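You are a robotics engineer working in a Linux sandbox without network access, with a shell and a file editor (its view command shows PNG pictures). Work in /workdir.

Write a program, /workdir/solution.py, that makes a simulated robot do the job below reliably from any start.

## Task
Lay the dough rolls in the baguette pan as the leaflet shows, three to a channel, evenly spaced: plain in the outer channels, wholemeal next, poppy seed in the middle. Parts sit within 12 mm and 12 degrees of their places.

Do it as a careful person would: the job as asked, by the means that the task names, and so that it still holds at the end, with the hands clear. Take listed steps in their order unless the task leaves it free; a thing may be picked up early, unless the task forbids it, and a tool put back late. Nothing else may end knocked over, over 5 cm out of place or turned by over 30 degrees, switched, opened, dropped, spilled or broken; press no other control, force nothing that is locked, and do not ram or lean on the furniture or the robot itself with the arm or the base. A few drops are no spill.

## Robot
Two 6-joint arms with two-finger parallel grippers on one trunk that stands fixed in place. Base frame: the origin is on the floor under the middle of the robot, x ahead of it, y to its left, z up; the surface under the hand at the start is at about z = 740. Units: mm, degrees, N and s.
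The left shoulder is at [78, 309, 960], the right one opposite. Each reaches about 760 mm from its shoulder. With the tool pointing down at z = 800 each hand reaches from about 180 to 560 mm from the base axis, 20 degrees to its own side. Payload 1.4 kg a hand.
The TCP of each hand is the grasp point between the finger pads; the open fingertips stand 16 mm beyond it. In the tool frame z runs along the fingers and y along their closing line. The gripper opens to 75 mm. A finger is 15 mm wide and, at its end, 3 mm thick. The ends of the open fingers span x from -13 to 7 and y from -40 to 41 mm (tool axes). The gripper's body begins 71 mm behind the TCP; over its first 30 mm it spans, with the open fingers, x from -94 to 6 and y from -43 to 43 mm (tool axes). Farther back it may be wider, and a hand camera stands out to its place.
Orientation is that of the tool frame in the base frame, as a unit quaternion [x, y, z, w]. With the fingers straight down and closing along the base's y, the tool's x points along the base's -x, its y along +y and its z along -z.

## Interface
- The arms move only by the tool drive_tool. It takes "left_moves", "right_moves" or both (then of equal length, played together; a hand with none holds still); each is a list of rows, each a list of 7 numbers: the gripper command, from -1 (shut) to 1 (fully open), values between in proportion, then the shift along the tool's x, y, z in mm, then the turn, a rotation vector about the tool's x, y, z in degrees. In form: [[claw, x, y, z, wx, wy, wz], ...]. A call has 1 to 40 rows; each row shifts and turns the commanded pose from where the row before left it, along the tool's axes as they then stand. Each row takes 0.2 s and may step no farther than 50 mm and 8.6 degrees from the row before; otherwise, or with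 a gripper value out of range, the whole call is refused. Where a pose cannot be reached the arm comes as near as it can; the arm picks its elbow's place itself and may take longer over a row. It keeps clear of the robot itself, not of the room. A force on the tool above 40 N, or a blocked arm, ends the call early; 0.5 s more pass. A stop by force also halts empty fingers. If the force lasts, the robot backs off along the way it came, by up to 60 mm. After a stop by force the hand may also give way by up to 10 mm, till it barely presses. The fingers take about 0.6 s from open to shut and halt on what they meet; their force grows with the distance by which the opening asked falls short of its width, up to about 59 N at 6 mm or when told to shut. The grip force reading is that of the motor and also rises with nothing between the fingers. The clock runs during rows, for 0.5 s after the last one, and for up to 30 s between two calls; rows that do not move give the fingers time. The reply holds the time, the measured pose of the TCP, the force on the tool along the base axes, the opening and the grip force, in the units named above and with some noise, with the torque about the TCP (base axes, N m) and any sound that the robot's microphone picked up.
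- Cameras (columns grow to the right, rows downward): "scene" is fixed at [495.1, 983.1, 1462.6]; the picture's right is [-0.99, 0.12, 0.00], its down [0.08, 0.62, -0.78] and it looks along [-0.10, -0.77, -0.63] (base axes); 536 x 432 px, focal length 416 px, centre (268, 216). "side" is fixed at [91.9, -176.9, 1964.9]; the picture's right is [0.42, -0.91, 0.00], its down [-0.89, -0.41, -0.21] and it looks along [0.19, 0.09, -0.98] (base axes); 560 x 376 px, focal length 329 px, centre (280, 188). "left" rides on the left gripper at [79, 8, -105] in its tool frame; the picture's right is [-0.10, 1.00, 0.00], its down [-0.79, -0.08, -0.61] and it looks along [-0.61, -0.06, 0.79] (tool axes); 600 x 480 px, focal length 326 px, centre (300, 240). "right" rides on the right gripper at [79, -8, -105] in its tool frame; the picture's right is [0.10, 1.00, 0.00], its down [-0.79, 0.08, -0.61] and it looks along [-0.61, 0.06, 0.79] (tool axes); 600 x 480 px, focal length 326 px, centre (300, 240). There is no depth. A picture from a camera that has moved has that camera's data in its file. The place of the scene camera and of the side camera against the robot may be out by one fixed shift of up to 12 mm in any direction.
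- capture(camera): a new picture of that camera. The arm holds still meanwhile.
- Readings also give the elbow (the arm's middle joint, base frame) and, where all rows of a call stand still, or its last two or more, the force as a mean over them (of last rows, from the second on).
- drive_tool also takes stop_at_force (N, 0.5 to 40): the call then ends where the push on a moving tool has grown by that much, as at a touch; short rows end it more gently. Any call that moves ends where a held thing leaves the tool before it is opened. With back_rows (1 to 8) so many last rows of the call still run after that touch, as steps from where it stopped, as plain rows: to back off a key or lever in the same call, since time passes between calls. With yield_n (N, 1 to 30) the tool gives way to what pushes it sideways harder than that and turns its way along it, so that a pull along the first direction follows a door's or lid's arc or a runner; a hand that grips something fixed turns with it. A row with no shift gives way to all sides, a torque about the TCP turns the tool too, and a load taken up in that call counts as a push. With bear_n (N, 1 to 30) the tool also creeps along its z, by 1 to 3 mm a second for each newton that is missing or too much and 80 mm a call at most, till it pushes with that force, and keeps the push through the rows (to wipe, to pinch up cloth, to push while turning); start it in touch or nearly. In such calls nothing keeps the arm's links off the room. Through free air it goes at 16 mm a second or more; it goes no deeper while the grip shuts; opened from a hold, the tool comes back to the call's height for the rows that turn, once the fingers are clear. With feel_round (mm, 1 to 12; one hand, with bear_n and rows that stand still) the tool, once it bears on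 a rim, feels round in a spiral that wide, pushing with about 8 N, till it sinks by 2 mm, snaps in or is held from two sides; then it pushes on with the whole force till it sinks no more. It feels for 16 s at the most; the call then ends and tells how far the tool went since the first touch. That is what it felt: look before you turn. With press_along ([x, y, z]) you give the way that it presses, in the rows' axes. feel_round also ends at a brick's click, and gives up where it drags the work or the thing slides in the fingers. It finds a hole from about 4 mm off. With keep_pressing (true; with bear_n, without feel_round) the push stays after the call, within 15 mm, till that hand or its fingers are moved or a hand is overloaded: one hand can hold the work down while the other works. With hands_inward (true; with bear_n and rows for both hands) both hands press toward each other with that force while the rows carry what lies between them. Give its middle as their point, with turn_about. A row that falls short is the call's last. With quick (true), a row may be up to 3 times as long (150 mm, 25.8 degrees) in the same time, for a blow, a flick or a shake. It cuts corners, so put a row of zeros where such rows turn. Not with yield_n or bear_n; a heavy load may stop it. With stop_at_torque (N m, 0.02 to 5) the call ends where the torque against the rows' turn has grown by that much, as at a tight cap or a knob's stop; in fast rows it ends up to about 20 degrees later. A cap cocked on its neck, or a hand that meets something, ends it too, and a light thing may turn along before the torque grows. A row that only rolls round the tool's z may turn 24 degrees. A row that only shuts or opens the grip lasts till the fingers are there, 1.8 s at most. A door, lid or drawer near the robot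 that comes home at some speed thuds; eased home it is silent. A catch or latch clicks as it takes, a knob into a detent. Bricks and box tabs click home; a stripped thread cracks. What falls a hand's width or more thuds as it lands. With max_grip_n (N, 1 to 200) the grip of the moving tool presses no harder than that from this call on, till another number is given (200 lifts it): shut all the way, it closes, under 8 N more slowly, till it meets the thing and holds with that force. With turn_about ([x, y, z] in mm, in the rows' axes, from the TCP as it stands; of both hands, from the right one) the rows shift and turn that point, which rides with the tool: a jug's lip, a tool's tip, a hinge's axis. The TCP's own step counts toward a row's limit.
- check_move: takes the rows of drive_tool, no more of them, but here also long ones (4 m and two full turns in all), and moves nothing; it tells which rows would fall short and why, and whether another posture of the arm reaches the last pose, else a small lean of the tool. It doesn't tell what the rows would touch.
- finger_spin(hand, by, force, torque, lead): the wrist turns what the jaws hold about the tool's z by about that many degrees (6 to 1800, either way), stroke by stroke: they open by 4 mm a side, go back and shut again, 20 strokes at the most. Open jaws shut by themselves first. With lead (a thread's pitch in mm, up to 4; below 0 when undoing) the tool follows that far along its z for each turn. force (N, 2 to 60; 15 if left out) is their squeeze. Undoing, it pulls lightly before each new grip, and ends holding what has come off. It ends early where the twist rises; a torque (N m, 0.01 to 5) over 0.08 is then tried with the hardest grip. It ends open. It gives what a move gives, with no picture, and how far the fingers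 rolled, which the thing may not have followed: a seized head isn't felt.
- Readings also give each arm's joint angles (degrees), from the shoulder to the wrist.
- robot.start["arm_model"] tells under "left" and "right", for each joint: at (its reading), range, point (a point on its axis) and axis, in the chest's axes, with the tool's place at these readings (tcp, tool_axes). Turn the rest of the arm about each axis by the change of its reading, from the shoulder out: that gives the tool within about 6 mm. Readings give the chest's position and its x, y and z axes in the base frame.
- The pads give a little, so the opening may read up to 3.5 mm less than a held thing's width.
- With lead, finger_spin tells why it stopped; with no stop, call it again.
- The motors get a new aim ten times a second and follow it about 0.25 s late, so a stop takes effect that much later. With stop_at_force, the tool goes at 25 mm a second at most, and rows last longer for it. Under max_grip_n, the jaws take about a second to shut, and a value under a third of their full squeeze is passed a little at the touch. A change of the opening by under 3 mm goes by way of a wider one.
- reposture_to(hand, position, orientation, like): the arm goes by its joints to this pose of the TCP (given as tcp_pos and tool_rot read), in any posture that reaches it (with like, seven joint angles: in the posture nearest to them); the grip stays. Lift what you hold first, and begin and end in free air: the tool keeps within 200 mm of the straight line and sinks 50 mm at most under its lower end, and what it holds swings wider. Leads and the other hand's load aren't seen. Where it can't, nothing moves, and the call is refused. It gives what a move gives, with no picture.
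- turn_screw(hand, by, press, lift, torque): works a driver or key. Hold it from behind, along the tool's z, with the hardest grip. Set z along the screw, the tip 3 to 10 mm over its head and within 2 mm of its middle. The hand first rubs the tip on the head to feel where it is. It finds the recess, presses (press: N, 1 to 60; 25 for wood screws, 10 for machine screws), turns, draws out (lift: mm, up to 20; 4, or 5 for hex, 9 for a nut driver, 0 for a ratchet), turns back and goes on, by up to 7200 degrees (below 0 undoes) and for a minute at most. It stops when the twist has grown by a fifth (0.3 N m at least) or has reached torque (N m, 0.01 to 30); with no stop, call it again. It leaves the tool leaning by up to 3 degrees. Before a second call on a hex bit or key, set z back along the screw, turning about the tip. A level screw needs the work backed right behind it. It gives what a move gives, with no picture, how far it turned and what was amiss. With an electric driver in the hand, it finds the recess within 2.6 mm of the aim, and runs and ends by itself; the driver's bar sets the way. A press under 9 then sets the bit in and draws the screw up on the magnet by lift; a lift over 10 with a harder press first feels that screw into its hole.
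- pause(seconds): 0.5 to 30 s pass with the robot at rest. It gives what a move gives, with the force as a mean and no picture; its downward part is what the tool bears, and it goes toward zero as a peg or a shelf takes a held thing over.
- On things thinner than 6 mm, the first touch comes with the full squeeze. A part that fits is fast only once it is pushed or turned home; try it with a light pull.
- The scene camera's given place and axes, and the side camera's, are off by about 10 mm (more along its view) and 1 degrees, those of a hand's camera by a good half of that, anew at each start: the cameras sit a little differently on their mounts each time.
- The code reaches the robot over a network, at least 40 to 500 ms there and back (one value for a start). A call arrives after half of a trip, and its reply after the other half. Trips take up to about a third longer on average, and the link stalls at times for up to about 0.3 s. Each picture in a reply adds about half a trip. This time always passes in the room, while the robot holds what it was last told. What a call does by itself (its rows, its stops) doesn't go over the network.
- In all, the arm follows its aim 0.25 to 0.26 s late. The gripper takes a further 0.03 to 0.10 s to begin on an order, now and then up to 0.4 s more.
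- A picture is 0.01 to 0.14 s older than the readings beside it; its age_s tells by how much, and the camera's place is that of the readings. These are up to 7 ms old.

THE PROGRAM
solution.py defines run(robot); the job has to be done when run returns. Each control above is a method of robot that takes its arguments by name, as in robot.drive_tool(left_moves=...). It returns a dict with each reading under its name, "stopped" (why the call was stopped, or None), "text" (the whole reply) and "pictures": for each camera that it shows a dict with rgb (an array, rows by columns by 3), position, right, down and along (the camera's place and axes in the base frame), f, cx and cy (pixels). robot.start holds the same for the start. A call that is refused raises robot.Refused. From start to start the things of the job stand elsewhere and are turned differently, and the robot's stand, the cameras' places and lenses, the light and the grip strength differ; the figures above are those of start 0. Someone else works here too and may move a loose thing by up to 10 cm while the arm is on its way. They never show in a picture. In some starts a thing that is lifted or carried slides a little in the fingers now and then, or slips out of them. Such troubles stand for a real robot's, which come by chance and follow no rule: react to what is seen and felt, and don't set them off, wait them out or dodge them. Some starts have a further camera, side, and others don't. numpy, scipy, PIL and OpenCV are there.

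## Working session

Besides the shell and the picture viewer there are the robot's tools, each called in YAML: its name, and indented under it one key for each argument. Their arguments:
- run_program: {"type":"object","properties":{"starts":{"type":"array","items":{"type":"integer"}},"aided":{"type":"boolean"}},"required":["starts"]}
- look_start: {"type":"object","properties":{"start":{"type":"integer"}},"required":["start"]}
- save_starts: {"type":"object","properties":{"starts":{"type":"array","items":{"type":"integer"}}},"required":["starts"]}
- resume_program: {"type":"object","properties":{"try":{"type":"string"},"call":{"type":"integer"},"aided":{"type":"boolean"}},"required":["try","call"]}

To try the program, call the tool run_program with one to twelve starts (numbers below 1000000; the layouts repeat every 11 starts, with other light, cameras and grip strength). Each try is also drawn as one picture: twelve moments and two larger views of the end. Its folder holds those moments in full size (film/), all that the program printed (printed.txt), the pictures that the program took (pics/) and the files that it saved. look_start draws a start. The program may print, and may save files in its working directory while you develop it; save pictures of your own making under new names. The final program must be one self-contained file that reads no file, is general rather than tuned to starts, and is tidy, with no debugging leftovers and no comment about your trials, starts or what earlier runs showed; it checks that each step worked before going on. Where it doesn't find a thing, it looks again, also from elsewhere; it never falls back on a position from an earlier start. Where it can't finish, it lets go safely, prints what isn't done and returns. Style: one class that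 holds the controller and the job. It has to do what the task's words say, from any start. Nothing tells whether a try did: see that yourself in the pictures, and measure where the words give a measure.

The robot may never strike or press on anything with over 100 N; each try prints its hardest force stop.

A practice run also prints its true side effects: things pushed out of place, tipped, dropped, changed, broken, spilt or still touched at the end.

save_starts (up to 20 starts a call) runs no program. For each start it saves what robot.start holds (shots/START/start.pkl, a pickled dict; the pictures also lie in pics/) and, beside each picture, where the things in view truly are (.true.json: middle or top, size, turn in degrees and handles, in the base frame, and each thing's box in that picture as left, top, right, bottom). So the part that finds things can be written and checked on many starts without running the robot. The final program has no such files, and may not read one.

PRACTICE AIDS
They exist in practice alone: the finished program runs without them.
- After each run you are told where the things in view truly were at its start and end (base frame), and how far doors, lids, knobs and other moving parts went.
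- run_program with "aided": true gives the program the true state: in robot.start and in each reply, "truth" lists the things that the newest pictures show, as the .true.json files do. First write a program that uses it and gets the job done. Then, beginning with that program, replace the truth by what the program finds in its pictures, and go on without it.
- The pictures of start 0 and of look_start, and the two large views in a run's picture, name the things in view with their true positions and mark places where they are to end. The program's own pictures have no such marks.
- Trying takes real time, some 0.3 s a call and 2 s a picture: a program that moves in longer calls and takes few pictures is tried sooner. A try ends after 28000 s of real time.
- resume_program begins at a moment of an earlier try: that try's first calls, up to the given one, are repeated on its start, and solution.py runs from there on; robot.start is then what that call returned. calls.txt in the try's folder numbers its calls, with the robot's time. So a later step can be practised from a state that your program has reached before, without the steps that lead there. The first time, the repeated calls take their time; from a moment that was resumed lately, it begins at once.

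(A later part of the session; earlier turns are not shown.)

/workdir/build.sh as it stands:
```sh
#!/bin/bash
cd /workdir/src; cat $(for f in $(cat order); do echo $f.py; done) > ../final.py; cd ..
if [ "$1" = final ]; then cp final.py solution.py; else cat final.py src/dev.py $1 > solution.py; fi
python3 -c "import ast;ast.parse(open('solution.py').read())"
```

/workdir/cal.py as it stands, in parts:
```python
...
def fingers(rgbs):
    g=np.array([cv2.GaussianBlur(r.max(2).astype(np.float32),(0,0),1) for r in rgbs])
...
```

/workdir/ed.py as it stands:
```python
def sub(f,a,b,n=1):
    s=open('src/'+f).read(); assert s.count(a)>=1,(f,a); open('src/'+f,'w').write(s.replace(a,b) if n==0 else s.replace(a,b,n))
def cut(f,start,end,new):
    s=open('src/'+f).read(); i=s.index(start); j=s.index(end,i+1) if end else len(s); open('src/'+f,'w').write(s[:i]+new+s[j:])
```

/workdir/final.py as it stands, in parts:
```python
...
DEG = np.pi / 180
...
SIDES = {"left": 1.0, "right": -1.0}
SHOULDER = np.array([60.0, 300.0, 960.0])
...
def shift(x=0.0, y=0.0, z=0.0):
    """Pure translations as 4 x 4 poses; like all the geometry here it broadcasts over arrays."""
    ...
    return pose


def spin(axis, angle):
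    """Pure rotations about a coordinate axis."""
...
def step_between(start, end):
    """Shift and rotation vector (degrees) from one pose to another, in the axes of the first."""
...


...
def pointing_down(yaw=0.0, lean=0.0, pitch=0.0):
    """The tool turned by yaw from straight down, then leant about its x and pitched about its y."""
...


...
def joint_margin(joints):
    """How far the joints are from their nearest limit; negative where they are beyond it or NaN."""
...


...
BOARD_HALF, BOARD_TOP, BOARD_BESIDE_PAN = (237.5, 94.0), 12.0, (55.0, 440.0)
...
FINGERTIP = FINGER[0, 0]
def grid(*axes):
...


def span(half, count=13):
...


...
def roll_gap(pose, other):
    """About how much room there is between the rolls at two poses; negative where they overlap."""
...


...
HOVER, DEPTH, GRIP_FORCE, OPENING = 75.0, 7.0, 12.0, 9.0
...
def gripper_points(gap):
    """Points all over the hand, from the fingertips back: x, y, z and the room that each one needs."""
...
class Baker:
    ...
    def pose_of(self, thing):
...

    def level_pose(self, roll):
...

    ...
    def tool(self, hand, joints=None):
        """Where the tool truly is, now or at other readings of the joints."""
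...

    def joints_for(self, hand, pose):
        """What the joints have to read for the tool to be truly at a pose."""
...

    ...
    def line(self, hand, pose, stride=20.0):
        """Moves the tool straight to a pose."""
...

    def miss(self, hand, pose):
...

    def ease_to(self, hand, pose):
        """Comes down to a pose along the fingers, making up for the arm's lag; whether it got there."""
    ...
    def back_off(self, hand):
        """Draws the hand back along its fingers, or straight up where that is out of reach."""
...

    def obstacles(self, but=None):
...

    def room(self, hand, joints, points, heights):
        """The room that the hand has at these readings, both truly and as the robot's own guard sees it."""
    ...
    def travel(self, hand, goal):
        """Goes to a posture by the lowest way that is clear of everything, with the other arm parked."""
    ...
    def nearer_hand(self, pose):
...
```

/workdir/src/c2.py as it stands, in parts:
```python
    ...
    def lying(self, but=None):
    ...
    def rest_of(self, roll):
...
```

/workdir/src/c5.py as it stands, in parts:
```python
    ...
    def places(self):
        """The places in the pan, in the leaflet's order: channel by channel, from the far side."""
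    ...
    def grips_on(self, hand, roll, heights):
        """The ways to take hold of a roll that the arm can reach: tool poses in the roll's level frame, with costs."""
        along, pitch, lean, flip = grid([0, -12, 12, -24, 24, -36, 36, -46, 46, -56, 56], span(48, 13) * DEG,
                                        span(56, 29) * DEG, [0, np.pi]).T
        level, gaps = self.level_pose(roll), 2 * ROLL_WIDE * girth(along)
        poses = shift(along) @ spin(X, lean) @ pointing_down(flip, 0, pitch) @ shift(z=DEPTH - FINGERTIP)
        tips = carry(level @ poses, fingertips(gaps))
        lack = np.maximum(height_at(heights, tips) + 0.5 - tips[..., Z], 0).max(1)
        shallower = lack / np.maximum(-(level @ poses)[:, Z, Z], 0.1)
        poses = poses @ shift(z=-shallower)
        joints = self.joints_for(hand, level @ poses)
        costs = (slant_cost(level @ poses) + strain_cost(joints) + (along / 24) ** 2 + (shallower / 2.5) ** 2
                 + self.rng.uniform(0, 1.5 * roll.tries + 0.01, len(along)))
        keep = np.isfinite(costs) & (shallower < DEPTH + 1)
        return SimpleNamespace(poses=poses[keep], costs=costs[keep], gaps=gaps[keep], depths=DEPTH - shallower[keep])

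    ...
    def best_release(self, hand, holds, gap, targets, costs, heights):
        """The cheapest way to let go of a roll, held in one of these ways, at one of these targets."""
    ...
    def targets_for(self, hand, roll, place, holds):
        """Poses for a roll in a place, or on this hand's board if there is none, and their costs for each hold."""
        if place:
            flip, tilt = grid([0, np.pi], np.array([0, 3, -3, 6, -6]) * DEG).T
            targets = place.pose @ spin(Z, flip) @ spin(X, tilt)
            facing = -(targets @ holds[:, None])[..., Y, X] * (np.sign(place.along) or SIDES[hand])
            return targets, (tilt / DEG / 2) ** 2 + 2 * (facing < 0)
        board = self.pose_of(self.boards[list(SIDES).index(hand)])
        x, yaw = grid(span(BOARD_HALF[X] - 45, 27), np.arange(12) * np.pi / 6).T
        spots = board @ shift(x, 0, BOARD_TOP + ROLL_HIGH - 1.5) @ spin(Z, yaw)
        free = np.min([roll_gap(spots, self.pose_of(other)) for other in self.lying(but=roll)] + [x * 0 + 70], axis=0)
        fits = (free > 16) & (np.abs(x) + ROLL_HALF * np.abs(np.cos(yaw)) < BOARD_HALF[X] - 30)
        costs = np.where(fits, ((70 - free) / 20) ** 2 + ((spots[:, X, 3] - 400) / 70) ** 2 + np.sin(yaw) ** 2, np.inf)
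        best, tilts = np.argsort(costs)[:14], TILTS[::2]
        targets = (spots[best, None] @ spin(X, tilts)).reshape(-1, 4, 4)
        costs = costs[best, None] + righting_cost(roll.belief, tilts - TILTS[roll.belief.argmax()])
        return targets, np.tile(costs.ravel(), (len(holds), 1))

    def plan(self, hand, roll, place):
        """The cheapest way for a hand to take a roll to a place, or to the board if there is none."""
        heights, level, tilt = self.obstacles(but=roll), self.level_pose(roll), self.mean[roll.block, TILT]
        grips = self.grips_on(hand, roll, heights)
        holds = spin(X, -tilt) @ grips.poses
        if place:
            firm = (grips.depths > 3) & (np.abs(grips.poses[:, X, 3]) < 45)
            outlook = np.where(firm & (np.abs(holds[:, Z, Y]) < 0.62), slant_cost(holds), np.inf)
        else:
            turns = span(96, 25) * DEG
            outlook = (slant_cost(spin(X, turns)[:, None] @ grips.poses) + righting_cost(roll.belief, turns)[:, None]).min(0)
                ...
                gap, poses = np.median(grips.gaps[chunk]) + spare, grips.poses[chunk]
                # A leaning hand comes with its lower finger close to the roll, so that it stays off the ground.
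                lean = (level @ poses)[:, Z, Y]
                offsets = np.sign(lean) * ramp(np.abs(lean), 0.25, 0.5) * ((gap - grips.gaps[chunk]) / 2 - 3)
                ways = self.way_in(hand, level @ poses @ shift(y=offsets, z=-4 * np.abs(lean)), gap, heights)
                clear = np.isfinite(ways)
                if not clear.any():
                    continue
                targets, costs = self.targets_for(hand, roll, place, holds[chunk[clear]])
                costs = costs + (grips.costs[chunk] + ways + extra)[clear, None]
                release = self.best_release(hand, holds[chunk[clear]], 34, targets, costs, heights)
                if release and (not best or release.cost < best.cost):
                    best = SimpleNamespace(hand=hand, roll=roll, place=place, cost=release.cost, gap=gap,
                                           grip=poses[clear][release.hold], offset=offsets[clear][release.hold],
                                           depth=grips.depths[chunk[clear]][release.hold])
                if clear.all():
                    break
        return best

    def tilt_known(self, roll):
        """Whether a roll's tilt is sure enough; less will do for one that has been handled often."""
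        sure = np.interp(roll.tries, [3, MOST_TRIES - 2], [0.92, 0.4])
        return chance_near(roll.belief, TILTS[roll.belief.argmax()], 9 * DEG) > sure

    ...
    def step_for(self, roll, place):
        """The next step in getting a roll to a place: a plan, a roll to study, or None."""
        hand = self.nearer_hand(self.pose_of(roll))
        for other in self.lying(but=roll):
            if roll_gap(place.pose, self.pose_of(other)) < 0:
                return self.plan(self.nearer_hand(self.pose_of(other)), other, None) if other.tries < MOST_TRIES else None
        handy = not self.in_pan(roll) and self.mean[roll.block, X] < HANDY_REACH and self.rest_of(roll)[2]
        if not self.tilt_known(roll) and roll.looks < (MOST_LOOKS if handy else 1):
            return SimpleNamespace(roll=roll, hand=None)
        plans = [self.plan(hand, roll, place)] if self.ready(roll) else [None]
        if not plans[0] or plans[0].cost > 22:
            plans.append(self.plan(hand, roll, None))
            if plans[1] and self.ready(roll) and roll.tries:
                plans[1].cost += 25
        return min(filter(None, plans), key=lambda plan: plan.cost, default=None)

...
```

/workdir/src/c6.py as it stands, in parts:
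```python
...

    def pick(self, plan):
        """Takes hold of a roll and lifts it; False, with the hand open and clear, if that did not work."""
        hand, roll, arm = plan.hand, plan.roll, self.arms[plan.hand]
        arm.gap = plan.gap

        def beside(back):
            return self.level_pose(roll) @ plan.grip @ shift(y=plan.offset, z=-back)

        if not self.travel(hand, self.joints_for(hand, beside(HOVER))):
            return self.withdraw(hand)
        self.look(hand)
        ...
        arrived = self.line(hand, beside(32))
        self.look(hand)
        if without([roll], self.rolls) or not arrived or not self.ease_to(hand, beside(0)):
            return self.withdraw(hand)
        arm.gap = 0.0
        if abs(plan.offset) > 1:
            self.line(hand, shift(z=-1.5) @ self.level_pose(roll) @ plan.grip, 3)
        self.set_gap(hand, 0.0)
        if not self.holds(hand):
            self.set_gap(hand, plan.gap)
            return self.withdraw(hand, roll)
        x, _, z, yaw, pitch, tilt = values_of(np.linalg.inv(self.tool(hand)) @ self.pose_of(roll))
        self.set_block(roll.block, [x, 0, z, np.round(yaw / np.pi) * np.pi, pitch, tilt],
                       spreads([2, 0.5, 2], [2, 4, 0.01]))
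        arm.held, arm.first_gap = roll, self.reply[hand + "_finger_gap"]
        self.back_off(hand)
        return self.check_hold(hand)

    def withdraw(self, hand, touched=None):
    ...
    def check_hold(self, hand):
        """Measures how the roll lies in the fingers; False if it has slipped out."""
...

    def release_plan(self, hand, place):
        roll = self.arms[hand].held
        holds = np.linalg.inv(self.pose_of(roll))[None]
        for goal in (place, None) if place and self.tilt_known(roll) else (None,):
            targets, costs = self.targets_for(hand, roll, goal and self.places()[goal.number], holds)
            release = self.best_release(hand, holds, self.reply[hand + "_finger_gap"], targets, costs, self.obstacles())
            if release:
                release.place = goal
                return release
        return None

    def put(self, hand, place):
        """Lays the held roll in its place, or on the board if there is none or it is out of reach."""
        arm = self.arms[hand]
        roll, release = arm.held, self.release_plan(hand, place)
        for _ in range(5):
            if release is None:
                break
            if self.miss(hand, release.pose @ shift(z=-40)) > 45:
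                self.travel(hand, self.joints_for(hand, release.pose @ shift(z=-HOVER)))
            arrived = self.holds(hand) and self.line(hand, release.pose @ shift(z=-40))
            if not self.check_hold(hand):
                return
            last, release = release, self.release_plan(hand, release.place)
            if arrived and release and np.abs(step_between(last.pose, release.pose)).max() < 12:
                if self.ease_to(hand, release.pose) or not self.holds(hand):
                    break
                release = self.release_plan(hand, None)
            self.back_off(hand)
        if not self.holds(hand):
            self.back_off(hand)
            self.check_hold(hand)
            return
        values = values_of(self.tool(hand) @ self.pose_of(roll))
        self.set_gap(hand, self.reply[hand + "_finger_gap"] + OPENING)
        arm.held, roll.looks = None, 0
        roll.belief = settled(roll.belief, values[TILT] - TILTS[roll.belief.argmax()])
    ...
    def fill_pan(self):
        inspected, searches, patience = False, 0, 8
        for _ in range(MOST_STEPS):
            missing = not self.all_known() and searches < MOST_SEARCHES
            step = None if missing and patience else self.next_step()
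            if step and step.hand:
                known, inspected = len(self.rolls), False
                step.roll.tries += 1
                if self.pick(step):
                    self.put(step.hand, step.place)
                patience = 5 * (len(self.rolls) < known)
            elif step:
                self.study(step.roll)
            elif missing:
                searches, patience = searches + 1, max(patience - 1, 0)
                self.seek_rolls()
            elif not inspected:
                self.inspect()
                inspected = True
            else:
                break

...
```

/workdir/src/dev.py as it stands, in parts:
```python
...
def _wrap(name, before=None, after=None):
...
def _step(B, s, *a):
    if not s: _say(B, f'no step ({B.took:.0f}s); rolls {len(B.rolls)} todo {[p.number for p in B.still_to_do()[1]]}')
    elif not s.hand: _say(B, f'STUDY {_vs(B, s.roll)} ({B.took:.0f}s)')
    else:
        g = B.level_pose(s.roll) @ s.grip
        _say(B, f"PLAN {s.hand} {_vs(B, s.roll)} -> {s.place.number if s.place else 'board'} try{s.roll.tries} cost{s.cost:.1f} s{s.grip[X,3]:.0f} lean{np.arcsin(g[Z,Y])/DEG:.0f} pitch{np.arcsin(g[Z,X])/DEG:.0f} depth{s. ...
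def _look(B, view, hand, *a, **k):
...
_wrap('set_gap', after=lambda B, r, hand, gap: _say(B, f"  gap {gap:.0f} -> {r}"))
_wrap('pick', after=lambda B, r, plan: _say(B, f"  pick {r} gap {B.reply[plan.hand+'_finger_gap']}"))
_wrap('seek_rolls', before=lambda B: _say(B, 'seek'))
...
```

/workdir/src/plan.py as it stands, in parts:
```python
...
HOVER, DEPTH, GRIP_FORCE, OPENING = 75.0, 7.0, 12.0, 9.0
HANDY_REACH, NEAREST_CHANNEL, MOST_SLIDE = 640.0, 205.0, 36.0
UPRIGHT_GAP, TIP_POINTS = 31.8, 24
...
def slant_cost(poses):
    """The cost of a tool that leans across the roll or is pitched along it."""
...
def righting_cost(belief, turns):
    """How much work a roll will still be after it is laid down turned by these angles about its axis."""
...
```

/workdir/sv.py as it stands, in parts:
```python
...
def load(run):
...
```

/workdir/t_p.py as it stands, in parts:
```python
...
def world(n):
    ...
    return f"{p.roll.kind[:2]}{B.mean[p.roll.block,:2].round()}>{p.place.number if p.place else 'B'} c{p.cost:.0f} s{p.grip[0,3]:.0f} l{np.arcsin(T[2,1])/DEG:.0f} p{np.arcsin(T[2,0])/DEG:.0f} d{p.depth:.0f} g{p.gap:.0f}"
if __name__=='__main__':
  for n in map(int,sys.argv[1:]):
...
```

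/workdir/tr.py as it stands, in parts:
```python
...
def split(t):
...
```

```bash
cd /workdir && cat > t_q.py <<'EOF'
exec(open('t_p.py').read().split("if __name__")[0])
B=world(1); r=[r for r in B.rolls if B.mean[r.block,1]>580][0]; print(B.mean[r.block]*[1,1,1,1/DEG,1/DEG,1]); allr=B.rolls; B.rolls=[r]
H=B.obstacles(but=r); level=B.level_pose(r)
al,pi,le,fl,tw=grid(np.arange(-70,-30,4),np.arange(-64,65,4)*DEG,span(40,11)*DEG,[0,np.pi],np.array([0,-12,12,-24,24])*DEG).T
P=shift(al)@spin(Z,tw)@spin(X,le)@pointing_down(fl,0,pi)@shift(z=DEPTH-FINGERTIP)
J=B.joints_for('left',level@P); ok=joint_margin(J)>1*DEG; print(ok.sum())
idx=np.nonzero(ok)[0]; room=B.room('left',J[idx],gripper_points(38),H)
for t in (0,12,24):
  for a in np.unique(al):
    m=(al[idx]==a)&(np.abs(np.abs(tw[idx])/DEG-t)<1)
    if m.any():
        i=np.argmax(np.where(m,room,-99)); k=idx[i]; print(t,a,f'room{room[i]:.1f} pitch{pi[k]/DEG:.0f} lean{le[k]/DEG:.0f} tw{tw[k]/DEG:.0f} margin{joint_margin(J[k])/DEG:.1f} minpitch{np.abs(pi[idx][m]).min()/DEG:.0f}',J[k]/DEG)
EOF
python3 t_q.py; python3 where.py 014_start1 753 596
```

```text
[753.  596.  760.8  17.    8.    0. ]
818
0 -70.0 room11.1 pitch-56 lean0 tw0 margin11.7 minpitch52 [24.9 80.1 31.7 20.4  5.9  5.3]
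0 -66.0 room10.5 pitch-56 lean0 tw0 margin4.9 minpitch52 [24.9 83.5 24.9 23.9  5.8  5.3]
0 -62.0 room7.1 pitch-56 lean8 tw0 margin2.7 minpitch56 [23.  84.8 22.7 24.   0.  10.6]
0 -58.0 room1.9 pitch-60 lean0 tw0 margin14.1 minpitch56 [24.9 80.4 34.1 13.7  6.2  4.9]
0 -54.0 room1.3 pitch-60 lean0 tw0 margin8.4 minpitch56 [24.8 83.2 28.4 16.6  6.2  4.8]
0 -50.0 room-1.7 pitch-60 lean8 tw0 margin6.1 minpitch56 [23.1 84.6 26.1 16.9  0.8 10.7]
0 -46.0 room-4.1 pitch-60 lean16 tw0 margin3.3 minpitch60 [21.4 86.6 23.3 16.9 -4.4 16.6]
0 -42.0 room-6.2 pitch-60 lean40 tw0 margin9.7 minpitch60 [ 17.   86.8  29.7   5.3 -18.8  36. ]
0 -38.0 room-12.7 pitch-64 lean8 tw0 margin6.7 minpitch64 [23.2 85.9 26.7 11.1  1.7 10.6]
0 -34.0 room-14.6 pitch-64 lean40 tw0 margin13.5 minpitch64 [ 17.5  86.2  33.5  -1.3 -15.9  37.3]
12 -70.0 room10.4 pitch-56 lean0 tw12 margin12.4 minpitch44 [22.4 79.8 32.4 19.8 -5.9 -3.1]
12 -66.0 room9.9 pitch-56 lean0 tw12 margin5.9 minpitch48 [22.4 83.  25.9 23.1 -5.9 -3.1]
12 -62.0 room7.7 pitch-56 lean-8 tw12 margin2.3 minpitch48 [24.2 85.  22.3 24.2 -0.2 -8.5]
12 -58.0 room4.4 pitch-56 lean16 tw-12 margin6.1 minpitch48 [23.8 83.7 26.1 21.   6.4 24.3]
12 -54.0 room1.4 pitch-56 lean24 tw-12 margin12.7 minpitch52 [22.1 81.4 32.7 14.6  1.1 29.7]
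12 -50.0 room0.9 pitch-56 lean24 tw-12 margin6.3 minpitch52 [22.1 84.6 26.3 17.8  1.1 29.7]
12 -46.0 room-1.9 pitch-56 lean32 tw-12 margin12.1 minpitch52 [20.5 83.  32.1 11.2 -3.9 35.4]
12 -42.0 room-2.4 pitch-56 lean32 tw-12 margin5.3 minpitch56 [20.5 86.4 25.3 14.6 -4.  35.4]
12 -38.0 room-4.8 pitch-56 lean40 tw-12 margin10.3 minpitch56 [19.  85.5 30.3  7.8 -8.6 41.5]
12 -34.0 room-5.4 pitch-56 lean40 tw-12 margin2.1 minpitch56 [19.  89.6 22.1 12.  -8.6 41.5]
24 -70.0 room9.3 pitch-56 lean-8 tw24 margin13.0 minpitch40 [ 21.8  79.6  33.   19.6 -11.9 -16.9]
24 -66.0 room8.8 pitch-56 lean-8 tw24 margin6.8 minpitch40 [ 21.7  82.7  26.8  22.7 -12.  -16.9]
24 -62.0 room5.5 pitch-56 lean-16 tw24 margin12.9 minpitch44 [ 23.4  80.3  32.9  17.3  -6.5 -22.2]
24 -58.0 room4.9 pitch-56 lean-16 tw24 margin6.6 minpitch44 [ 23.4  83.5  26.6  20.5  -6.5 -22.2]
24 -54.0 room1.9 pitch-56 lean-24 tw24 margin12.4 minpitch48 [ 25.   81.5  32.4  14.7  -1.2 -27.7]
24 -50.0 room1.3 pitch-56 lean24 tw-24 margin4.1 minpitch48 [24.7 85.5 24.1 20.3 13.4 37.7]
24 -46.0 room-1.5 pitch-56 lean-32 tw24 margin11.3 minpitch48 [ 26.4  83.3  31.3  11.7   3.8 -33.5]
24 -42.0 room-2.0 pitch-56 lean-32 tw24 margin4.1 minpitch52 [ 26.4  86.8  24.1  15.4   3.7 -33.5]
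24 -38.0 room-2.6 pitch-56 lean32 tw-24 margin4.4 minpitch52 [23.2 86.7 24.4 15.6  8.8 42.8]
24 -34.0 room-5.1 pitch-56 lean40 tw-24 margin15.2 minpitch56 [21.9 83.1 35.2  5.2  4.6 48.3]
[(40, 370, 31), (19, 486, 38), (25, 495, 36), (16, 554, 36), (13, 659, 32), (10, 689, 31), (96, 1268, 52)]
```

look_start:
  start: 1

```text
time: 0.0
left_tcp_pos: [252.7, 474.2, 960.1]
left_tool_rot: [-0.007, 1.0, -0.002, -0.003]
left_force: [-0.2, -0.1, -0.7]
left_torque: [-0.03, -0.01, 0.02]
left_finger_gap: 75.1
left_gripper_force: 0.0
left_joint angles: [-36.4, 5.4, 0.0, 103.6, 71.5, 90.0, -35.6]
left_elbow: [94.2, 325.3, 1225.1]
right_tcp_pos: [301.0, -139.1, 963.2]
right_tool_rot: [-0.006, 1.0, 0.005, -0.003]
right_force: [0.2, -0.4, 0.6]
right_torque: [0.04, -0.02, -0.01]
right_finger_gap: 75.1
right_gripper_force: 0.0
right_joint angles: [29.2, 12.2, 0.0, 95.0, 72.8, 89.3, 28.5]
right_elbow: [126.0, -262.7, 1219.2]
chest position: [-0.0, -0.0, 960.1]
chest axes: [[1.0, 0.0, 0.0], [0.0, 1.0, 0.0], [0.0, 0.0, 1.0]]
pictures: runs/020_start1/pics/000_scene.png, runs/020_start1/pics/000_right.png, runs/020_start1/pics/000_left.png, runs/020_start1/pics/000_side.png
```

View /workdir/runs/020_start1/pics/000_scene.png

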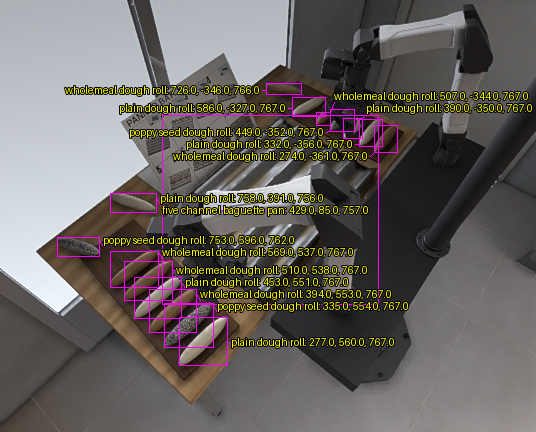

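```bash
cd /workdir && python3 - <<'EOF'
from ed import *
cut('c6.py','    def pick(self, plan):','        hand, roll, arm = plan.hand','''    def carry_out(self, plan):
        hand = plan.hand
        plan.roll.tries += 1
        if not self.grasp(plan):
            return
        if plan.tow is not None:
            self.line(hand, plan.tow @ self.tool(hand), 10)
            self.let_go(hand)
            return
        self.back_off(hand)
        if self.check_hold(hand):
            self.put(hand, plan.place)

    def grasp(self, plan):
        """Takes hold of a roll; False, with the hand open and clear, if that did not work."""
''')
sub('c6.py','''        arm.held, arm.first_gap = roll, self.reply[hand + "_finger_gap"]
        self.back_off(hand)
        return self.check_hold(hand)
''','''        arm.held, arm.first_gap, arm.taken_at = roll, self.reply[hand + "_finger_gap"], self.tool(hand)
        return True
''')
cut('c6.py','    def release_plan(','        if not self.holds(hand):\n            self.back_off(hand)\n            self.check_hold','''    def release_plan(self, hand, place):
        """Where to let go of the held roll: in its place, else on the board, else where it was taken from."""
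        arm = self.arms[hand]
        holds = np.linalg.inv(self.pose_of(arm.held))[None]
        for goal in (place, None) if place and self.tilt_known(arm.held) else (None,):
            targets, costs = self.targets_for(hand, arm.held, goal and self.places()[goal.number], holds)
            release = self.best_release(hand, holds, self.reply[hand + "_finger_gap"], targets, costs, self.obstacles())
            if release:
                release.place = goal
                return release
        return SimpleNamespace(pose=shift(z=4) @ arm.taken_at, place=None)

    def put(self, hand, place):
        """Lays the held roll down, after a last look from just above at how it lies in the fingers."""
        release = self.release_plan(hand, place)
        for last_chance in (False, False, False, False, True):
            if self.miss(hand, release.pose @ shift(z=-40)) > 45:
                self.travel(hand, self.joints_for(hand, release.pose @ shift(z=-HOVER)))
            arrived = self.holds(hand) and self.line(hand, release.pose @ shift(z=-40))
            if not self.check_hold(hand):
                return
            anew = self.release_plan(hand, release.place)
            steady = arrived and np.abs(step_between(release.pose, anew.pose)).max() < 12
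            if steady or last_chance:
                if self.ease_to(hand, (anew if steady else release).pose) or last_chance or not self.holds(hand):
                    break
                anew = self.release_plan(hand, None)
            release = anew
            self.back_off(hand)
        self.let_go(hand)

    def let_go(self, hand):
        """Opens the fingers a little, draws back and looks at how the roll has come to lie."""
        arm = self.arms[hand]
        roll = arm.held
''')
sub('c6.py','''                step.roll.tries += 1
                if self.pick(step):
                    self.put(step.hand, step.place)
''','''                self.carry_out(step)
''')
sub('c5.py','''        along, pitch, lean, flip = grid([0, -12, 12, -24, 24, -36, 36, -46, 46, -56, 56], span(48, 13) * DEG,
                                        span(56, 29) * DEG, [0, np.pi]).T
''','''        along, pitch, lean, flip = grid(np.r_[span(48, 9), -55, 55, -61, 61], span(64, 17) * DEG, span(56, 29) * DEG,
                                        [0, np.pi]).T
''')
sub('c5.py','''        if place:
            firm = (grips.depths > 3) & (np.abs(grips.poses[:, X, 3]) < 45)
            outlook = np.where(firm & (np.abs(holds[:, Z, Y]) < 0.62), slant_cost(holds), np.inf)
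        else:
            turns = span(96, 25) * DEG
            outlook = (slant_cost(spin(X, turns)[:, None] @ grips.poses) + righting_cost(roll.belief, turns)[:, None]).min(0)
''','''        if place:
            firm = (grips.depths > 3) & (np.abs(grips.poses[:, X, 3]) < 45)
            outlook = np.where(firm & (np.abs(holds[:, Z, Y]) < 0.62), slant_cost(holds), np.inf)
        elif tow is None:
            turns = span(96, 25) * DEG
            outlook = slant_cost(spin(X, turns)[:, None] @ grips.poses) + righting_cost(roll.belief, turns)[:, None]
            outlook = np.where(np.abs(grips.poses[:, X, 3]) < 50, outlook.min(0), np.inf)
        else:
            outlook = np.zeros(len(holds))
''')
sub('c5.py','''    def plan(self, hand, roll, place):
        """The cheapest way for a hand to take a roll to a place, or to the board if there is none."""
''','''    def plan(self, roll, place=None, tow=None):
        """The cheapest way to take a roll to a place, to tow it by a given shift, or else to take it to the board."""
        hand = self.nearer_hand(self.pose_of(roll))
''')
sub('c5.py','''                targets, costs = self.targets_for(hand, roll, place, holds[chunk[clear]])
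''','''                targets, costs = (self.targets_for(hand, roll, place, holds[chunk[clear]]) if tow is None
                                  else ((tow @ self.pose_of(roll))[None], 0))
''')
sub('c5.py','''best = SimpleNamespace(hand=hand, roll=roll, place=place, cost=release.cost, gap=gap,''','''best = SimpleNamespace(hand=hand, roll=roll, place=place, tow=tow, cost=release.cost, gap=gap,''')
sub('c5.py','''    def tilt_known(''','''    def plan_tow(self, roll):
        """A plan to draw a roll nearer, if it lies far out and the way is free."""
        pose = self.pose_of(roll)
        way = (SHOULDER * [1, SIDES[self.nearer_hand(pose)], 1] - pose[:3, 3])[:2]
        tow = shift(*TOW * way / np.linalg.norm(way), BOARD_TOP)
        free = all(roll_gap(tow @ pose, self.pose_of(other)) > 12 for other in self.lying(but=roll))
        return self.plan(roll, tow=tow) if free and np.linalg.norm(way) > HANDY_REACH else None

    def tilt_known(''')
sub('c5.py','''        hand = self.nearer_hand(self.pose_of(roll))
        for other in self.lying(but=roll):''','''        for other in self.lying(but=roll):''')
sub('c5.py','self.plan(self.nearer_hand(self.pose_of(other)), other, None)','self.plan(other)')
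sub('c5.py','self.plan(hand, roll, place)] if','self.plan(roll, place)] if')
sub('c5.py','plans.append(self.plan(hand, roll, None))','plans.append(self.plan(roll) or self.plan_tow(roll))')
sub('plan.py','HANDY_REACH, NEAREST_CHANNEL, MOST_SLIDE = 640.0, 205.0, 36.0','HANDY_REACH, TOW, NEAREST_CHANNEL, MOST_SLIDE = 640.0, 80.0, 205.0, 36.0')
sub('dev.py',"_wrap('pick',","_wrap('grasp',")
sub('dev.py',"{s.place.number if s.place else 'board'}","{s.place.number if s.place else 'board' if s.tow is None else 'tow'}")
s=open('t_p.py').read()
s=s.replace("        else:\n            T,C","        elif p.tow is not None: m=B.mean[p.roll.block]; m[:2]+=p.tow[:2,3]; m[2],m[4],_=B.rest_of(p.roll); out[-1]+='TOW'\n        else:\n            T,C")
open('t_p.py','w').write(s)
EOF
python3 t_p.py 1 10 0 2 3 > o1.txt & python3 t_p.py 5 6 8 9 > o2.txt; wait; cat o1.txt o2.txt
```

```text
1 4 000111222333444 pl[ 586. -327.]>2 c13 s17 l-24 p-22 d4 g54; po[753. 596.]>B c18 s-68 l16 p-45 d7 g49TOW; po[679. 565.]>B c38 s-30 l4 p-40 d7 g55; wh[ 726. -346.]>11 c16 s-42 l-20 p-27 d7 g55; pl[758. 391.]>B c13 s31 l-28 p-35 d5 g54 LEFT [] []
10 3 000111222333444 wh[669. 421.]>3 c10 s-0 l24 p-0 d5 g55; po[ 774. -457.]>B c71 s45 l32 p-33 d2 g44; po[763. 244.]>B c21 s43 l4 p-44 d7 g54; wh[767. 439.]>B c50 s-50 l-48 p-5 d2 g52 LEFT [] []
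0 3 000111222333444 po[664. 514.]>6 c11 s-12 l-28 p-0 d4 g55; wh[727. 319.]>B c30 s-39 l-28 p-14 d6 g46 LEFT [] []
2 3 000111222333444 pl[665. 553.]>0 c13 s27 l-28 p-14 d4 g54; po[739. 366.]>B c12 s41 l-20 p-30 d7 g54 LEFT [] []
3 5 000111222333444 wh[683. 465.]>3 c11 s-2 l-28 p-7 d4 g54; wh[ 675. -294.]>5 c10 s40 l12 p-23 d7 g55; wh[ 195. -386.]>10 c14 s-13 l20 p8 d6 g46; wh[666. 326.]>B c14 s19 l-12 p-31 d7 g54 LEFT [] []
5 3 000111222333444 wh[742. 440.]>B c40 s0 l40 p-0 d2 g54 LEFT [] []
6 3 000111222333444 po[756. 384.]>B c46 s42 l20 p-37 d7 g54; wh[ 709. -418.]>B c58 s-6 l24 p-29 d4 g54 LEFT [] []
8 2 000111222333444 po[689. 525.]>6 c14 s14 l28 p7 d3 g52; po[ 702. -423.]>7 c12 s-27 l-20 p15 d5 g46; wh[763. 471.]>B c47 s-24 l-48 p-0 d0 g52 LEFT [] []
9 3 000111222333444 po[716. 366.]>8 c11 s-30 l8 p-35 d7 g55; pl[692. 491.]>B c10 s-18 l20 p-31 d7 g55 LEFT [] []
```

```bash
cd /workdir && ./build.sh
```

```text
(no output)
```

run_program:
  starts: [3,1]
  aided: true

```text
start 3: the program ran to its end; ended at 1689 s after 888 calls; force stops 1, the hardest at 40 N; side effects: none; picture: runs/021_start3/film.png
truly, at the start (base frame, mm): five channel baguette pan middle [330.0, 45.0, 757.0], turned -90.0 degrees; plain dough roll middle [159.0, 507.0, 767.0], turned -88.0 degrees; poppy seed dough roll middle [217.0, 506.0, 767.0], turned -91.0 degrees; wholemeal dough roll middle [276.0, 512.0, 767.0], turned -88.0 degrees; plain dough roll middle [334.0, 515.0, 767.0], turned -88.0 degrees; wholemeal dough roll middle [666.0, 326.0, 756.0], turned 14.0 degrees; wholemeal dough roll middle [683.0, 465.0, 755.0], turned 98.0 degrees; plain dough roll middle [448.0, 519.0, 767.0], turned -48.0 degrees; poppy seed dough roll middle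 [569.0, 512.0, 767.0], turned -89.0 degrees; wholemeal dough roll middle [195.0, -386.0, 767.0], turned -94.0 degrees; plain dough roll middle [253.0, -387.0, 767.0], turned -93.0 degrees; plain dough roll middle [312.0, -388.0, 767.0], turned -96.0 degrees; poppy seed dough roll middle [363.0, -459.0, 767.0], turned 87.0 degrees; wholemeal dough roll middle [429.0, -396.0, 767.0], turned -95.0 degrees; plain dough roll middle [527.0, -463.0, 767.0], turned 33.0 degrees; wholemeal dough roll middle [675.0, -294.0, 755.0], turned 127.0 degrees
truly, at the end (base frame, mm): five channel baguette pan middle [336.0, 45.0, 757.0], turned -90.0 degrees; plain dough roll middle [417.0, 516.0, 767.0], turned -179.0 degrees; poppy seed dough roll middle [337.0, 50.0, 761.0], turned 89.0 degrees; wholemeal dough roll middle [413.0, 239.0, 761.0], turned -91.0 degrees; plain dough roll middle [493.0, 57.0, 761.0], turned 88.0 degrees; wholemeal dough roll middle [257.0, 54.0, 761.0], turned -90.0 degrees; wholemeal dough roll middle [257.0, 237.0, 761.0], turned -91.0 degrees; plain dough roll middle [493.0, 240.0, 761.0], turned 89.0 degrees; poppy seed dough roll middle [335.0, 237.0, 761.0], turned -91.0 degrees; wholemeal dough roll middle [257.0, -147.0, 761.0], turned -91.0 degrees; plain dough roll middle [414.0, -398.0, 767.0], turned 85.0 degrees; plain dough roll middle [312.0, -392.0, 767.0], turned -94.0 degrees; poppy seed dough roll middle [503.0, -403.0, 767.0], turned -94.0 degrees; wholemeal dough roll middle [413.0, -149.0, 761.0], turned -92.0 degrees; plain dough roll middle [491.0, -146.0, 761.0], turned -91.0 degrees; wholemeal dough roll middle [412.0, 37.0, 761.0], turned -93.0 degrees
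picture limit

start 1: the program ran to its end; ended at 1498 s after 691 calls; force stops 1, the hardest at 40 N; side effects: none; picture: runs/021_start1/film.png
truly, at the start (base frame, mm): five channel baguette pan middle [429.0, 85.0, 757.0], turned -90.0 degrees; plain dough roll middle [277.0, 560.0, 767.0], turned -94.0 degrees; poppy seed dough roll middle [335.0, 554.0, 767.0], turned -96.0 degrees; wholemeal dough roll middle [394.0, 553.0, 767.0], turned -94.0 degrees; plain dough roll middle [453.0, 551.0, 767.0], turned -94.0 degrees; wholemeal dough roll middle [510.0, 538.0, 767.0], turned -95.0 degrees; wholemeal dough roll middle [569.0, 537.0, 767.0], turned -96.0 degrees; plain dough roll middle [758.0, 391.0, 756.0], turned -159.0 degrees; poppy seed dough roll middle [753.0, 596.0, 762.0], turned 17.0 degrees; wholemeal dough roll middle [274.0, -361.0, 767.0], turned -87.0 degrees; plain dough roll middle [332.0, -356.0, 767.0], turned -86.0 degrees; plain dough roll middle [390.0, -350.0, 767.0], turned -90.0 degrees; poppy seed dough roll middle [449.0, -352.0, 767.0], turned -90.0 degrees; wholemeal dough roll middle [507.0, -344.0, 767.0], turned -88.0 degrees; plain dough roll middle [586.0, -327.0, 767.0], turned -104.0 degrees; wholemeal dough roll middle [726.0, -346.0, 766.0], turned 9.0 degrees
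truly, at the end (base frame, mm): five channel baguette pan middle [429.0, 85.0, 757.0], turned -90.0 degrees; plain dough roll middle [563.0, 276.0, 786.0], turned -119.0 degrees; poppy seed dough roll middle [429.0, 275.0, 761.0], turned -92.0 degrees; wholemeal dough roll middle [350.0, 276.0, 761.0], turned -93.0 degrees; plain dough roll middle [584.0, 271.0, 761.0], turned -98.0 degrees; wholemeal dough roll middle [508.0, 87.0, 761.0], turned 88.0 degrees; wholemeal dough roll middle [507.0, 271.0, 761.0], turned -90.0 degrees; plain dough roll middle [758.0, 391.0, 756.0], turned -159.0 degrees; poppy seed dough roll middle [429.0, 86.0, 761.0], turned -90.0 degrees; wholemeal dough roll middle [507.0, -102.0, 761.0], turned 89.0 degrees; plain dough roll middle [358.0, -359.0, 767.0], turned 92.0 degrees; plain dough roll middle [582.0, -109.0, 761.0], turned -92.0 degrees; poppy seed dough roll middle [429.0, -104.0, 761.0], turned 88.0 degrees; wholemeal dough roll middle [351.0, -102.0, 761.0], turned 89.0 degrees; plain dough roll middle [584.0, 80.0, 761.0], turned -91.0 degrees; wholemeal dough roll middle [727.0, -346.0, 765.0], turned 10.0 degrees
Not done: no roll lies right in channel 1 at 190 mm, channel 4 at 0 mm, channel 5 at 190 mm, channel 5 at -190 mm, channel 5 at 0 mm
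```

```bash
cd /workdir; cat sm.py; grep -n -B12 -A8 "slid" runs/021_start3/trace.txt | cut -c1-230 | head -48
```

```text
"""sm.py RUN... : outcome of runs"""
import pickle,sys,glob,re,numpy as np
from tr import split
for run in sorted(sum((glob.glob(f'runs/{a}*') for a in sys.argv[1:]),[])):
    T=open(run+'/trace.txt').read().split('\n'); print('==',run,T[-2][:18],'plans',sum('PLAN' in l for l in T),'studies',sum('STUDY' in l for l in T),'seeks',sum(' seek' in l for l in T),'forget',sum('forget' in l for l in T),open(run+'/printed.txt').read().strip()[-200:])
    out=[]
    for l in T:
        l=re.sub(r'\s+',' ',l).replace('[ ','[').replace('. ',' ').replace('.]',']')
        l=re.sub(r'^ ?[\d.]+ (c\d+) p\d+',r'\1',l); l=re.sub(r' \(\d+s\)','',l)
        if re.search('PLAN',l) and re.search('board|try[1-9]',l) or re.search('STOP|SOUND|REFUSED|forget|ease False|pick False|no step|Error|map |slid',l): out.append(l[:170].replace('; the commanded pose is now the measured one',''))
    print('\n'.join(out[:45]))
1-  44.6 c26 p12 map pan [331.4  46.4] y0.3 true [330.0, 45.0, 757.0] rolls 14
2-  68.3 c29 p13   look l n14 [fi50 wh31 pa4] wh[666. 331. 752.] y14 p1 t0(0.40) |err[ 0.3  5.3 -2.1] y-0 T31
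3-  77.0 c33 p13   ease True miss[ 0.7 -0.8  0.8] [418.2  46.  776.9] lean0 pitch-0 F[-0.9  0.9 -2.4]
4-  90.8 c38 p14   look l n14 [fi81 wh100 pl100* pl100 po100 pa43 bo97] pl[332. 517. 766.] y92 p-0 t-0(0.99) |err[-2.2  2.4  0.3] y0 T1
5-  95.6 c40 p15   look l n14 [fi86 pa50 bo100] wh[665. 331. 752.] y14 p1 t0(0.40) |err[-0.9  5.3 -2.1] y0 T31
6- 103.6 c43 p16   look r n14 [fi86 pl96* po100 wh97 pl100 pa74 bo85] pl[ 316. -386.  765.] y84 p0 t0(1.00) |err[4.  1.8 0.2] y0 T1
7- 108.4 c45 p17   look r n14 [fi93 wh93* pl100 wh100 pl100 pa55 bo91] wh[ 433. -393.  765.] y85 p0 t-0(0.99) |err[ 3.8  2.9 -0.1] y0 T1
8: 108.4 c45 p17 slid ('left', np.float64(35.55254722723055)) pan [330.2  46.5] y0.6 true [('five channel baguette pan', [330.0, 45.0, 757.0], -90.0)]
9: 108.4 c45 p17 slid ('right', np.float64(36.74962284978676)) pan [330.2  46.5] y0.6 true [('five channel baguette pan', [330.0, 45.0, 757.0], -90.0)]
10- 118.5 c48 p18   look l n14 [fi84 wh31 pa13] wh[665. 331. 752.] y14 p1 t0(0.40) |err[-0.9  5.2 -2.1] y0 T31
11- 126.5 c51 p18   ease True miss[ 1.7  0.9 -0. ] [418.2  48.2 776. ] lean0 pitch-0 F[-0.8  0.4 -1.1]
12- 140.2 c56 p19   look l n14 [fi83 wh100 pl97* pl100 po100 pa83 bo100] pl[331. 517. 766.] y92 p-0 t-0(0.99) |err[-3.4  2.5  0.3] y0 T1
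13- 144.9 c58 p20   look l n14 [fi89 pa50 bo100] wh[664. 331. 752.] y14 p1 t0(0.40) |err[-1.7  5.3 -2.1] y0 T31
14- 152.7 c61 p21   look r n14 [fi82 pl100* po97 wh97 pl100 pa73 bo93] pl[ 316. -386.  765.] y84 p0 t0(1.00) |err[3.9 2.  0.2] y0 T1
15- 157.4 c63 p22   look r n14 [fi93 wh100* pl100 wh78 pl100 pa53 bo92] wh[ 433. -393.  765.] y85 p0 t-0(0.99) |err[ 3.8  3.1 -0.1] y0 T1
16: 157.4 c63 p22 slid ('left', np.float64(36.74962284978676)) pan [334.5  46.8] y0.7 true [('five channel baguette pan', [335.0, 45.0, 757.0], -90.0)]
17- 157.4 c63 p22 seek
18- 167.7 c66 p23   look l n15 [fi87 wh100* pl100 po100 pl100 po91 wh83 wh100 pa100 bo56] wh[270. 513. 765.] y93 p-0 t-0(1.00) |err[-5.9  1.1 -0.1] y1 T1
19- 167.7 c66 p23 PLAN left pl[443. 523. 766.] y132 p0 t0(0.99) |err[-4.7  3.6  0.3] y0 T1 -> 0 try0 cost0.9 s0 lean0 pitch-0 depth7.0 gap55 (0s)
20- 172.1 c68 p24   look l n15 [fi76 pl100* pl100 po56 wh62 pa44 bo6] pl[440. 522. 766.] y132 p0 t0(1.00) |err[-7.8  2.9  0.6] y0 T1
21- 174.5 c70 p25   look l n15 [fi97 pl100* pl100 po100 wh7 pa10 bo6] pl[440. 522. 766.] y132 p0 t0(1.00) |err[-8.4  2.9  0.7] y0 T1
22- 179.3 c73 p25   ease True miss[ 0.8 -1.3 -0.3] [440.4 520.7 774.6] lean0 pitch-0 F[0.  0.6 2.4]
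23- 182.0 c74 p25   gap 0 -> 32.1
24- 182.0 c74 p25   pick True gap 32.1
```

```bash
cd /workdir && cat > rd.py <<'EOF'
import pickle,sys,numpy as np
L=pickle.load(open(f'runs/{sys.argv[1]}/log.pkl','rb')); h=sys.argv[2]
for i in range(int(sys.argv[3]),int(sys.argv[4])+1):
    n,k,r=L[i]
    if 'left_tcp_pos' in r: print(i,len(k.get(h+'_moves',[])),r[h+'_tcp_pos'],'F',r[h+'_force'],'gap',r[h+'_finger_gap'],r['stopped'])
EOF
python3 rd.py 021_start3 left 31 37;python3 rd.py 021_start3 left 50 55; python3 sm.py 021_start3 | grep -v "no step" | cut -c1-150
```

```text
31 4 [419.8, 41.9, 779.5] F [0.1, -0.3, 2.0] gap 0.0 None
32 4 [421.5, 41.5, 777.6] F [-4.2, 3.0, 1.2] gap 0.0 None
33 5 [423.3, 40.1, 781.2] F [-0.9, 0.9, -2.4] gap 0.0 None
34 21 [449.2, 39.4, 787.7] F [-11.3, 4.3, 3.3] gap 0.0 None
35 11 [446.4, 39.2, 790.9] F [7.1, -3.6, 2.6] gap 0.0 None
36 8 [441.4, 43.0, 863.4] F [-0.7, 1.1, -1.9] gap 0.0 None
37 15 [324.0, 323.0, 1024.3] F [2.4, -0.1, 1.3] gap 7.9 None
50 4 [418.9, 41.3, 777.5] F [-1.4, 0.8, 2.2] gap 0.0 None
51 7 [423.8, 39.8, 780.0] F [-0.8, 0.4, -1.1] gap 0.0 None
52 21 [444.8, 42.0, 782.3] F [-13.2, 4.4, 3.4] gap 0.0 None
53 11 [421.4, 39.2, 778.2] F [5.9, -4.5, -2.4] gap 0.0 None
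54 7 [424.1, 38.1, 856.4] F [-0.1, 0.8, -2.2] gap 0.0 None
55 15 [323.2, 323.8, 1023.4] F [2.9, 0.3, 1.8] gap 8.2 None
== runs/021_start3 1679.8 c888 p241 e plans 41 studies 5 seeks 4 forget 3 picture limit
c26 map pan [331.4 46.4] y0.3 true [330.0, 45.0, 757.0] rolls 14
c45 slid ('left', np.float64(35.55254722723055)) pan [330.2 46.5] y0.6 true [('five channel baguette pan', [330.0, 45.0, 757.0], -90.0)]
c45 slid ('right', np.float64(36.74962284978676)) pan [330.2 46.5] y0.6 true [('five channel baguette pan', [330.0, 45.0, 757.0], -90.0)]
c63 slid ('left', np.float64(36.74962284978676)) pan [334.5 46.8] y0.7 true [('five channel baguette pan', [335.0, 45.0, 757.0], -90.0)]
c86 forget wh[678 472 752] y97 p1 t0(0.40) |err[-5.4 7.5 -1 ] y-1 T1
c182 forget pl[486 50 760] y-91 p-0 t-0(0.98) |err[-6.6 -7 0.3] y1 T5
c194 PLAN left pl[489 62 760] y90 p0 t0(0.97) |err[-3.7 5.4 0.2] y2 T5 -> board try1 cost40.7 s48 lean32 pitch-0 depth4.3 gap54
 STOP call 197 stopped in row 5 (left hand): the force on the tool passed its limit at 40 N (the readings are from after the stop); the commanded pose
c200 pick False gap 54.0
c327 PLAN left pl[142 508 766] y93 p-0 t0(1.00) |err[-17.2 0.5 0.8] y1 T1 -> board try0 cost2.9 s25 lean0 pitch8 depth7.0 gap55
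c348 PLAN left pl[404 515 766] y2 p-0 t-0(1.00) |err[-17.3 5.3 0.3] y2 T1 -> board try1 cost27.2 s-0 lean-4 pitch-0 depth7.0 gap55
c368 PLAN left pl[402 522 765] y-0 p-0 t0(1.00) |err[-18.7 5.3 0.1] y1 T1 -> board try2 cost27.6 s12 lean-4 pitch-0 depth7.0 gap55
c388 PLAN left pl[401 518 765] y2 p-0 t-0(1.00) |err[-18.1 5.9 -0 ] y1 T1 -> board try3 cost27.2 s-0 lean-4 pitch-0 depth7.0 gap55
c407 PLAN left pl[400 519 765] y2 p-0 t0(1.00) |err[-18.5 5.2 0.1] y1 T3 -> board try4 cost27.6 s11 lean0 pitch-8 depth7.0 gap55
c427 PLAN left pl[399 517 766] y2 p-0 t0(1.00) |err[-18.3 5.8 0.3] y2 T1 -> board try5 cost27.8 s12 lean-8 pitch-0 depth7.0 gap55
c445 PLAN left pl[400 519 766] y2 p-0 t-0(1.00) |err[-18.2 6.1 0.2] y1 T1 -> board try6 cost27.4 s-1 lean4 pitch-8 depth7.0 gap55
c465 PLAN left pl[398 516 765] y1 p-1 t0(1.00) |err[-18.2 5.5 0.1] y1 T1 -> board try7 cost27.6 s12 lean4 pitch-1 depth7.0 gap55
c483 PLAN left pl[397 516 765] y2 p-0 t0(1.00) |err[-18.5 5 0.2] y2 T3 -> board try8 cost27.8 s-1 lean-8 pitch-8 depth7.0 gap55
c503 PLAN right pl[257 -385 766] y88 p-0 t0(1.00) |err[4 2.4 0.3] y1 T1 -> board try0 cost2.9 s0 lean-4 pitch0 depth7.0 gap55
c522 PLAN right pl[418 -395 766] y87 p0 t-0(1.00) |err[3.1 4.9 0.3] y1 T1 -> board try1 cost28.4 s-1 lean4 pitch8 depth7.0 gap55
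c541 PLAN right pl[414 -396 766] y85 p0 t0(1.00) |err[3.3 4.5 0.3] y0 T1 -> board try2 cost28.4 s-0 lean-4 pitch0 depth7.0 gap55
c558 PLAN right pl[416 -392 766] y-95 p-0 t0(1.00) |err[3.9 5.7 0.3] y1 T3 -> board try3 cost28.7 s-1 lean0 pitch-8 depth7.0 gap55
c578 PLAN right pl[419 -392 766] y-94 p-0 t0(1.00) |err[3.4 5.6 0.4] y1 T1 -> board try4 cost28.7 s0 lean-4 pitch0 depth7.0 gap55
c596 PLAN right pl[416 -395 766] y85 p0 t0(1.00) |err[3.4 4.8 0.3] y1 T3 -> board try5 cost28.9 s-13 lean-4 pitch8 depth7.0 gap55
c616 PLAN right pl[416 -398 765] y85 p0 t0(1.00) |err[3.6 5 0.2] y1 T1 -> board try6 cost28.7 s-0 lean8 pitch0 depth7.0 gap55
c633 PLAN right pl[415 -394 766] y-95 p-0 t0(1.00) |err[3 4.9 0.3] y1 T3 -> board try7 cost28.6 s12 lean4 pitch-0 depth7.0 gap55
c651 PLAN right pl[415 -395 766] y-93 p-0 t0(1.00) |err[3.5 4.8 0.4] y1 T1 -> board try8 cost28.7 s-12 lean-4 pitch-0 depth7.0 gap55
c671 PLAN right pl[316 -384 766] y85 p0 t-0(1.00) |err[3.6 4 0.6] y1 T1 -> board try0 cost4.1 s0 lean0 pitch-0 depth7.0 gap55
c690 PLAN right pl[314 -388 766] y85 p1 t0(1.00) |err[4.2 2.9 0.4] y1 T3 -> board try1 cost29.8 s-0 lean4 pitch1 depth7.0 gap55
c708 PLAN right pl[312 -387 766] y-94 p-0 t0(1.00) |err[3.5 3.7 0.4] y1 T1 -> board try2 cost30.1 s-0 lean-4 pitch-0 depth7.0 gap55
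c727 PLAN right pl[315 -386 766] y-93 p-0 t0(1.00) |err[3.8 2.8 0.4] y1 T3 -> board try3 cost30.1 s1 lean-4 pitch8 depth7.0 gap55
c745 PLAN right pl[313 -390 766] y-94 p-1 t0(1.00) |err[3.6 3.8 0.3] y1 T3 -> board try4 cost30.3 s-12 lean4 pitch1 depth7.0 gap55
c762 PLAN right pl[313 -387 766] y86 p0 t0(1.00) |err[3.6 3.8 0.3] y1 T1 -> board try5 cost29.8 s0 lean-4 pitch-0 depth7.0 gap55
c781 PLAN right pl[315 -386 766] y87 p1 t0(1.00) |err[3.7 3.4 0.4] y1 T3 -> board try6 cost30.2 s-12 lean0 pitch-1 depth7.0 gap55
c800 PLAN right pl[315 -387 766] y87 p0 t-0(1.00) |err[3.6 3 0.3] y1 T1 -> board try7 cost30.4 s1 lean0 pitch8 depth7.0 gap55
c822 PLAN right pl[312 -388 766] y-95 p-0 t0(1.00) |err[3.5 3.1 0.4] y1 T1 -> board try8 cost30.3 s11 lean-0 pitch8 depth7.0 gap55
c855 forget pl[490 -139 759] y-90 p2 t0(0.98) |err[-0.5 6.8 -0.5] y1 T8
c860 PLAN right po[338 -146 756] y90 p1 t-0(0.95) |err[0.9 0.6 -3.1] y2 T6 -> board try1 cost56.0 s12 lean-8 pitch-46 depth-0.7 gap41
```

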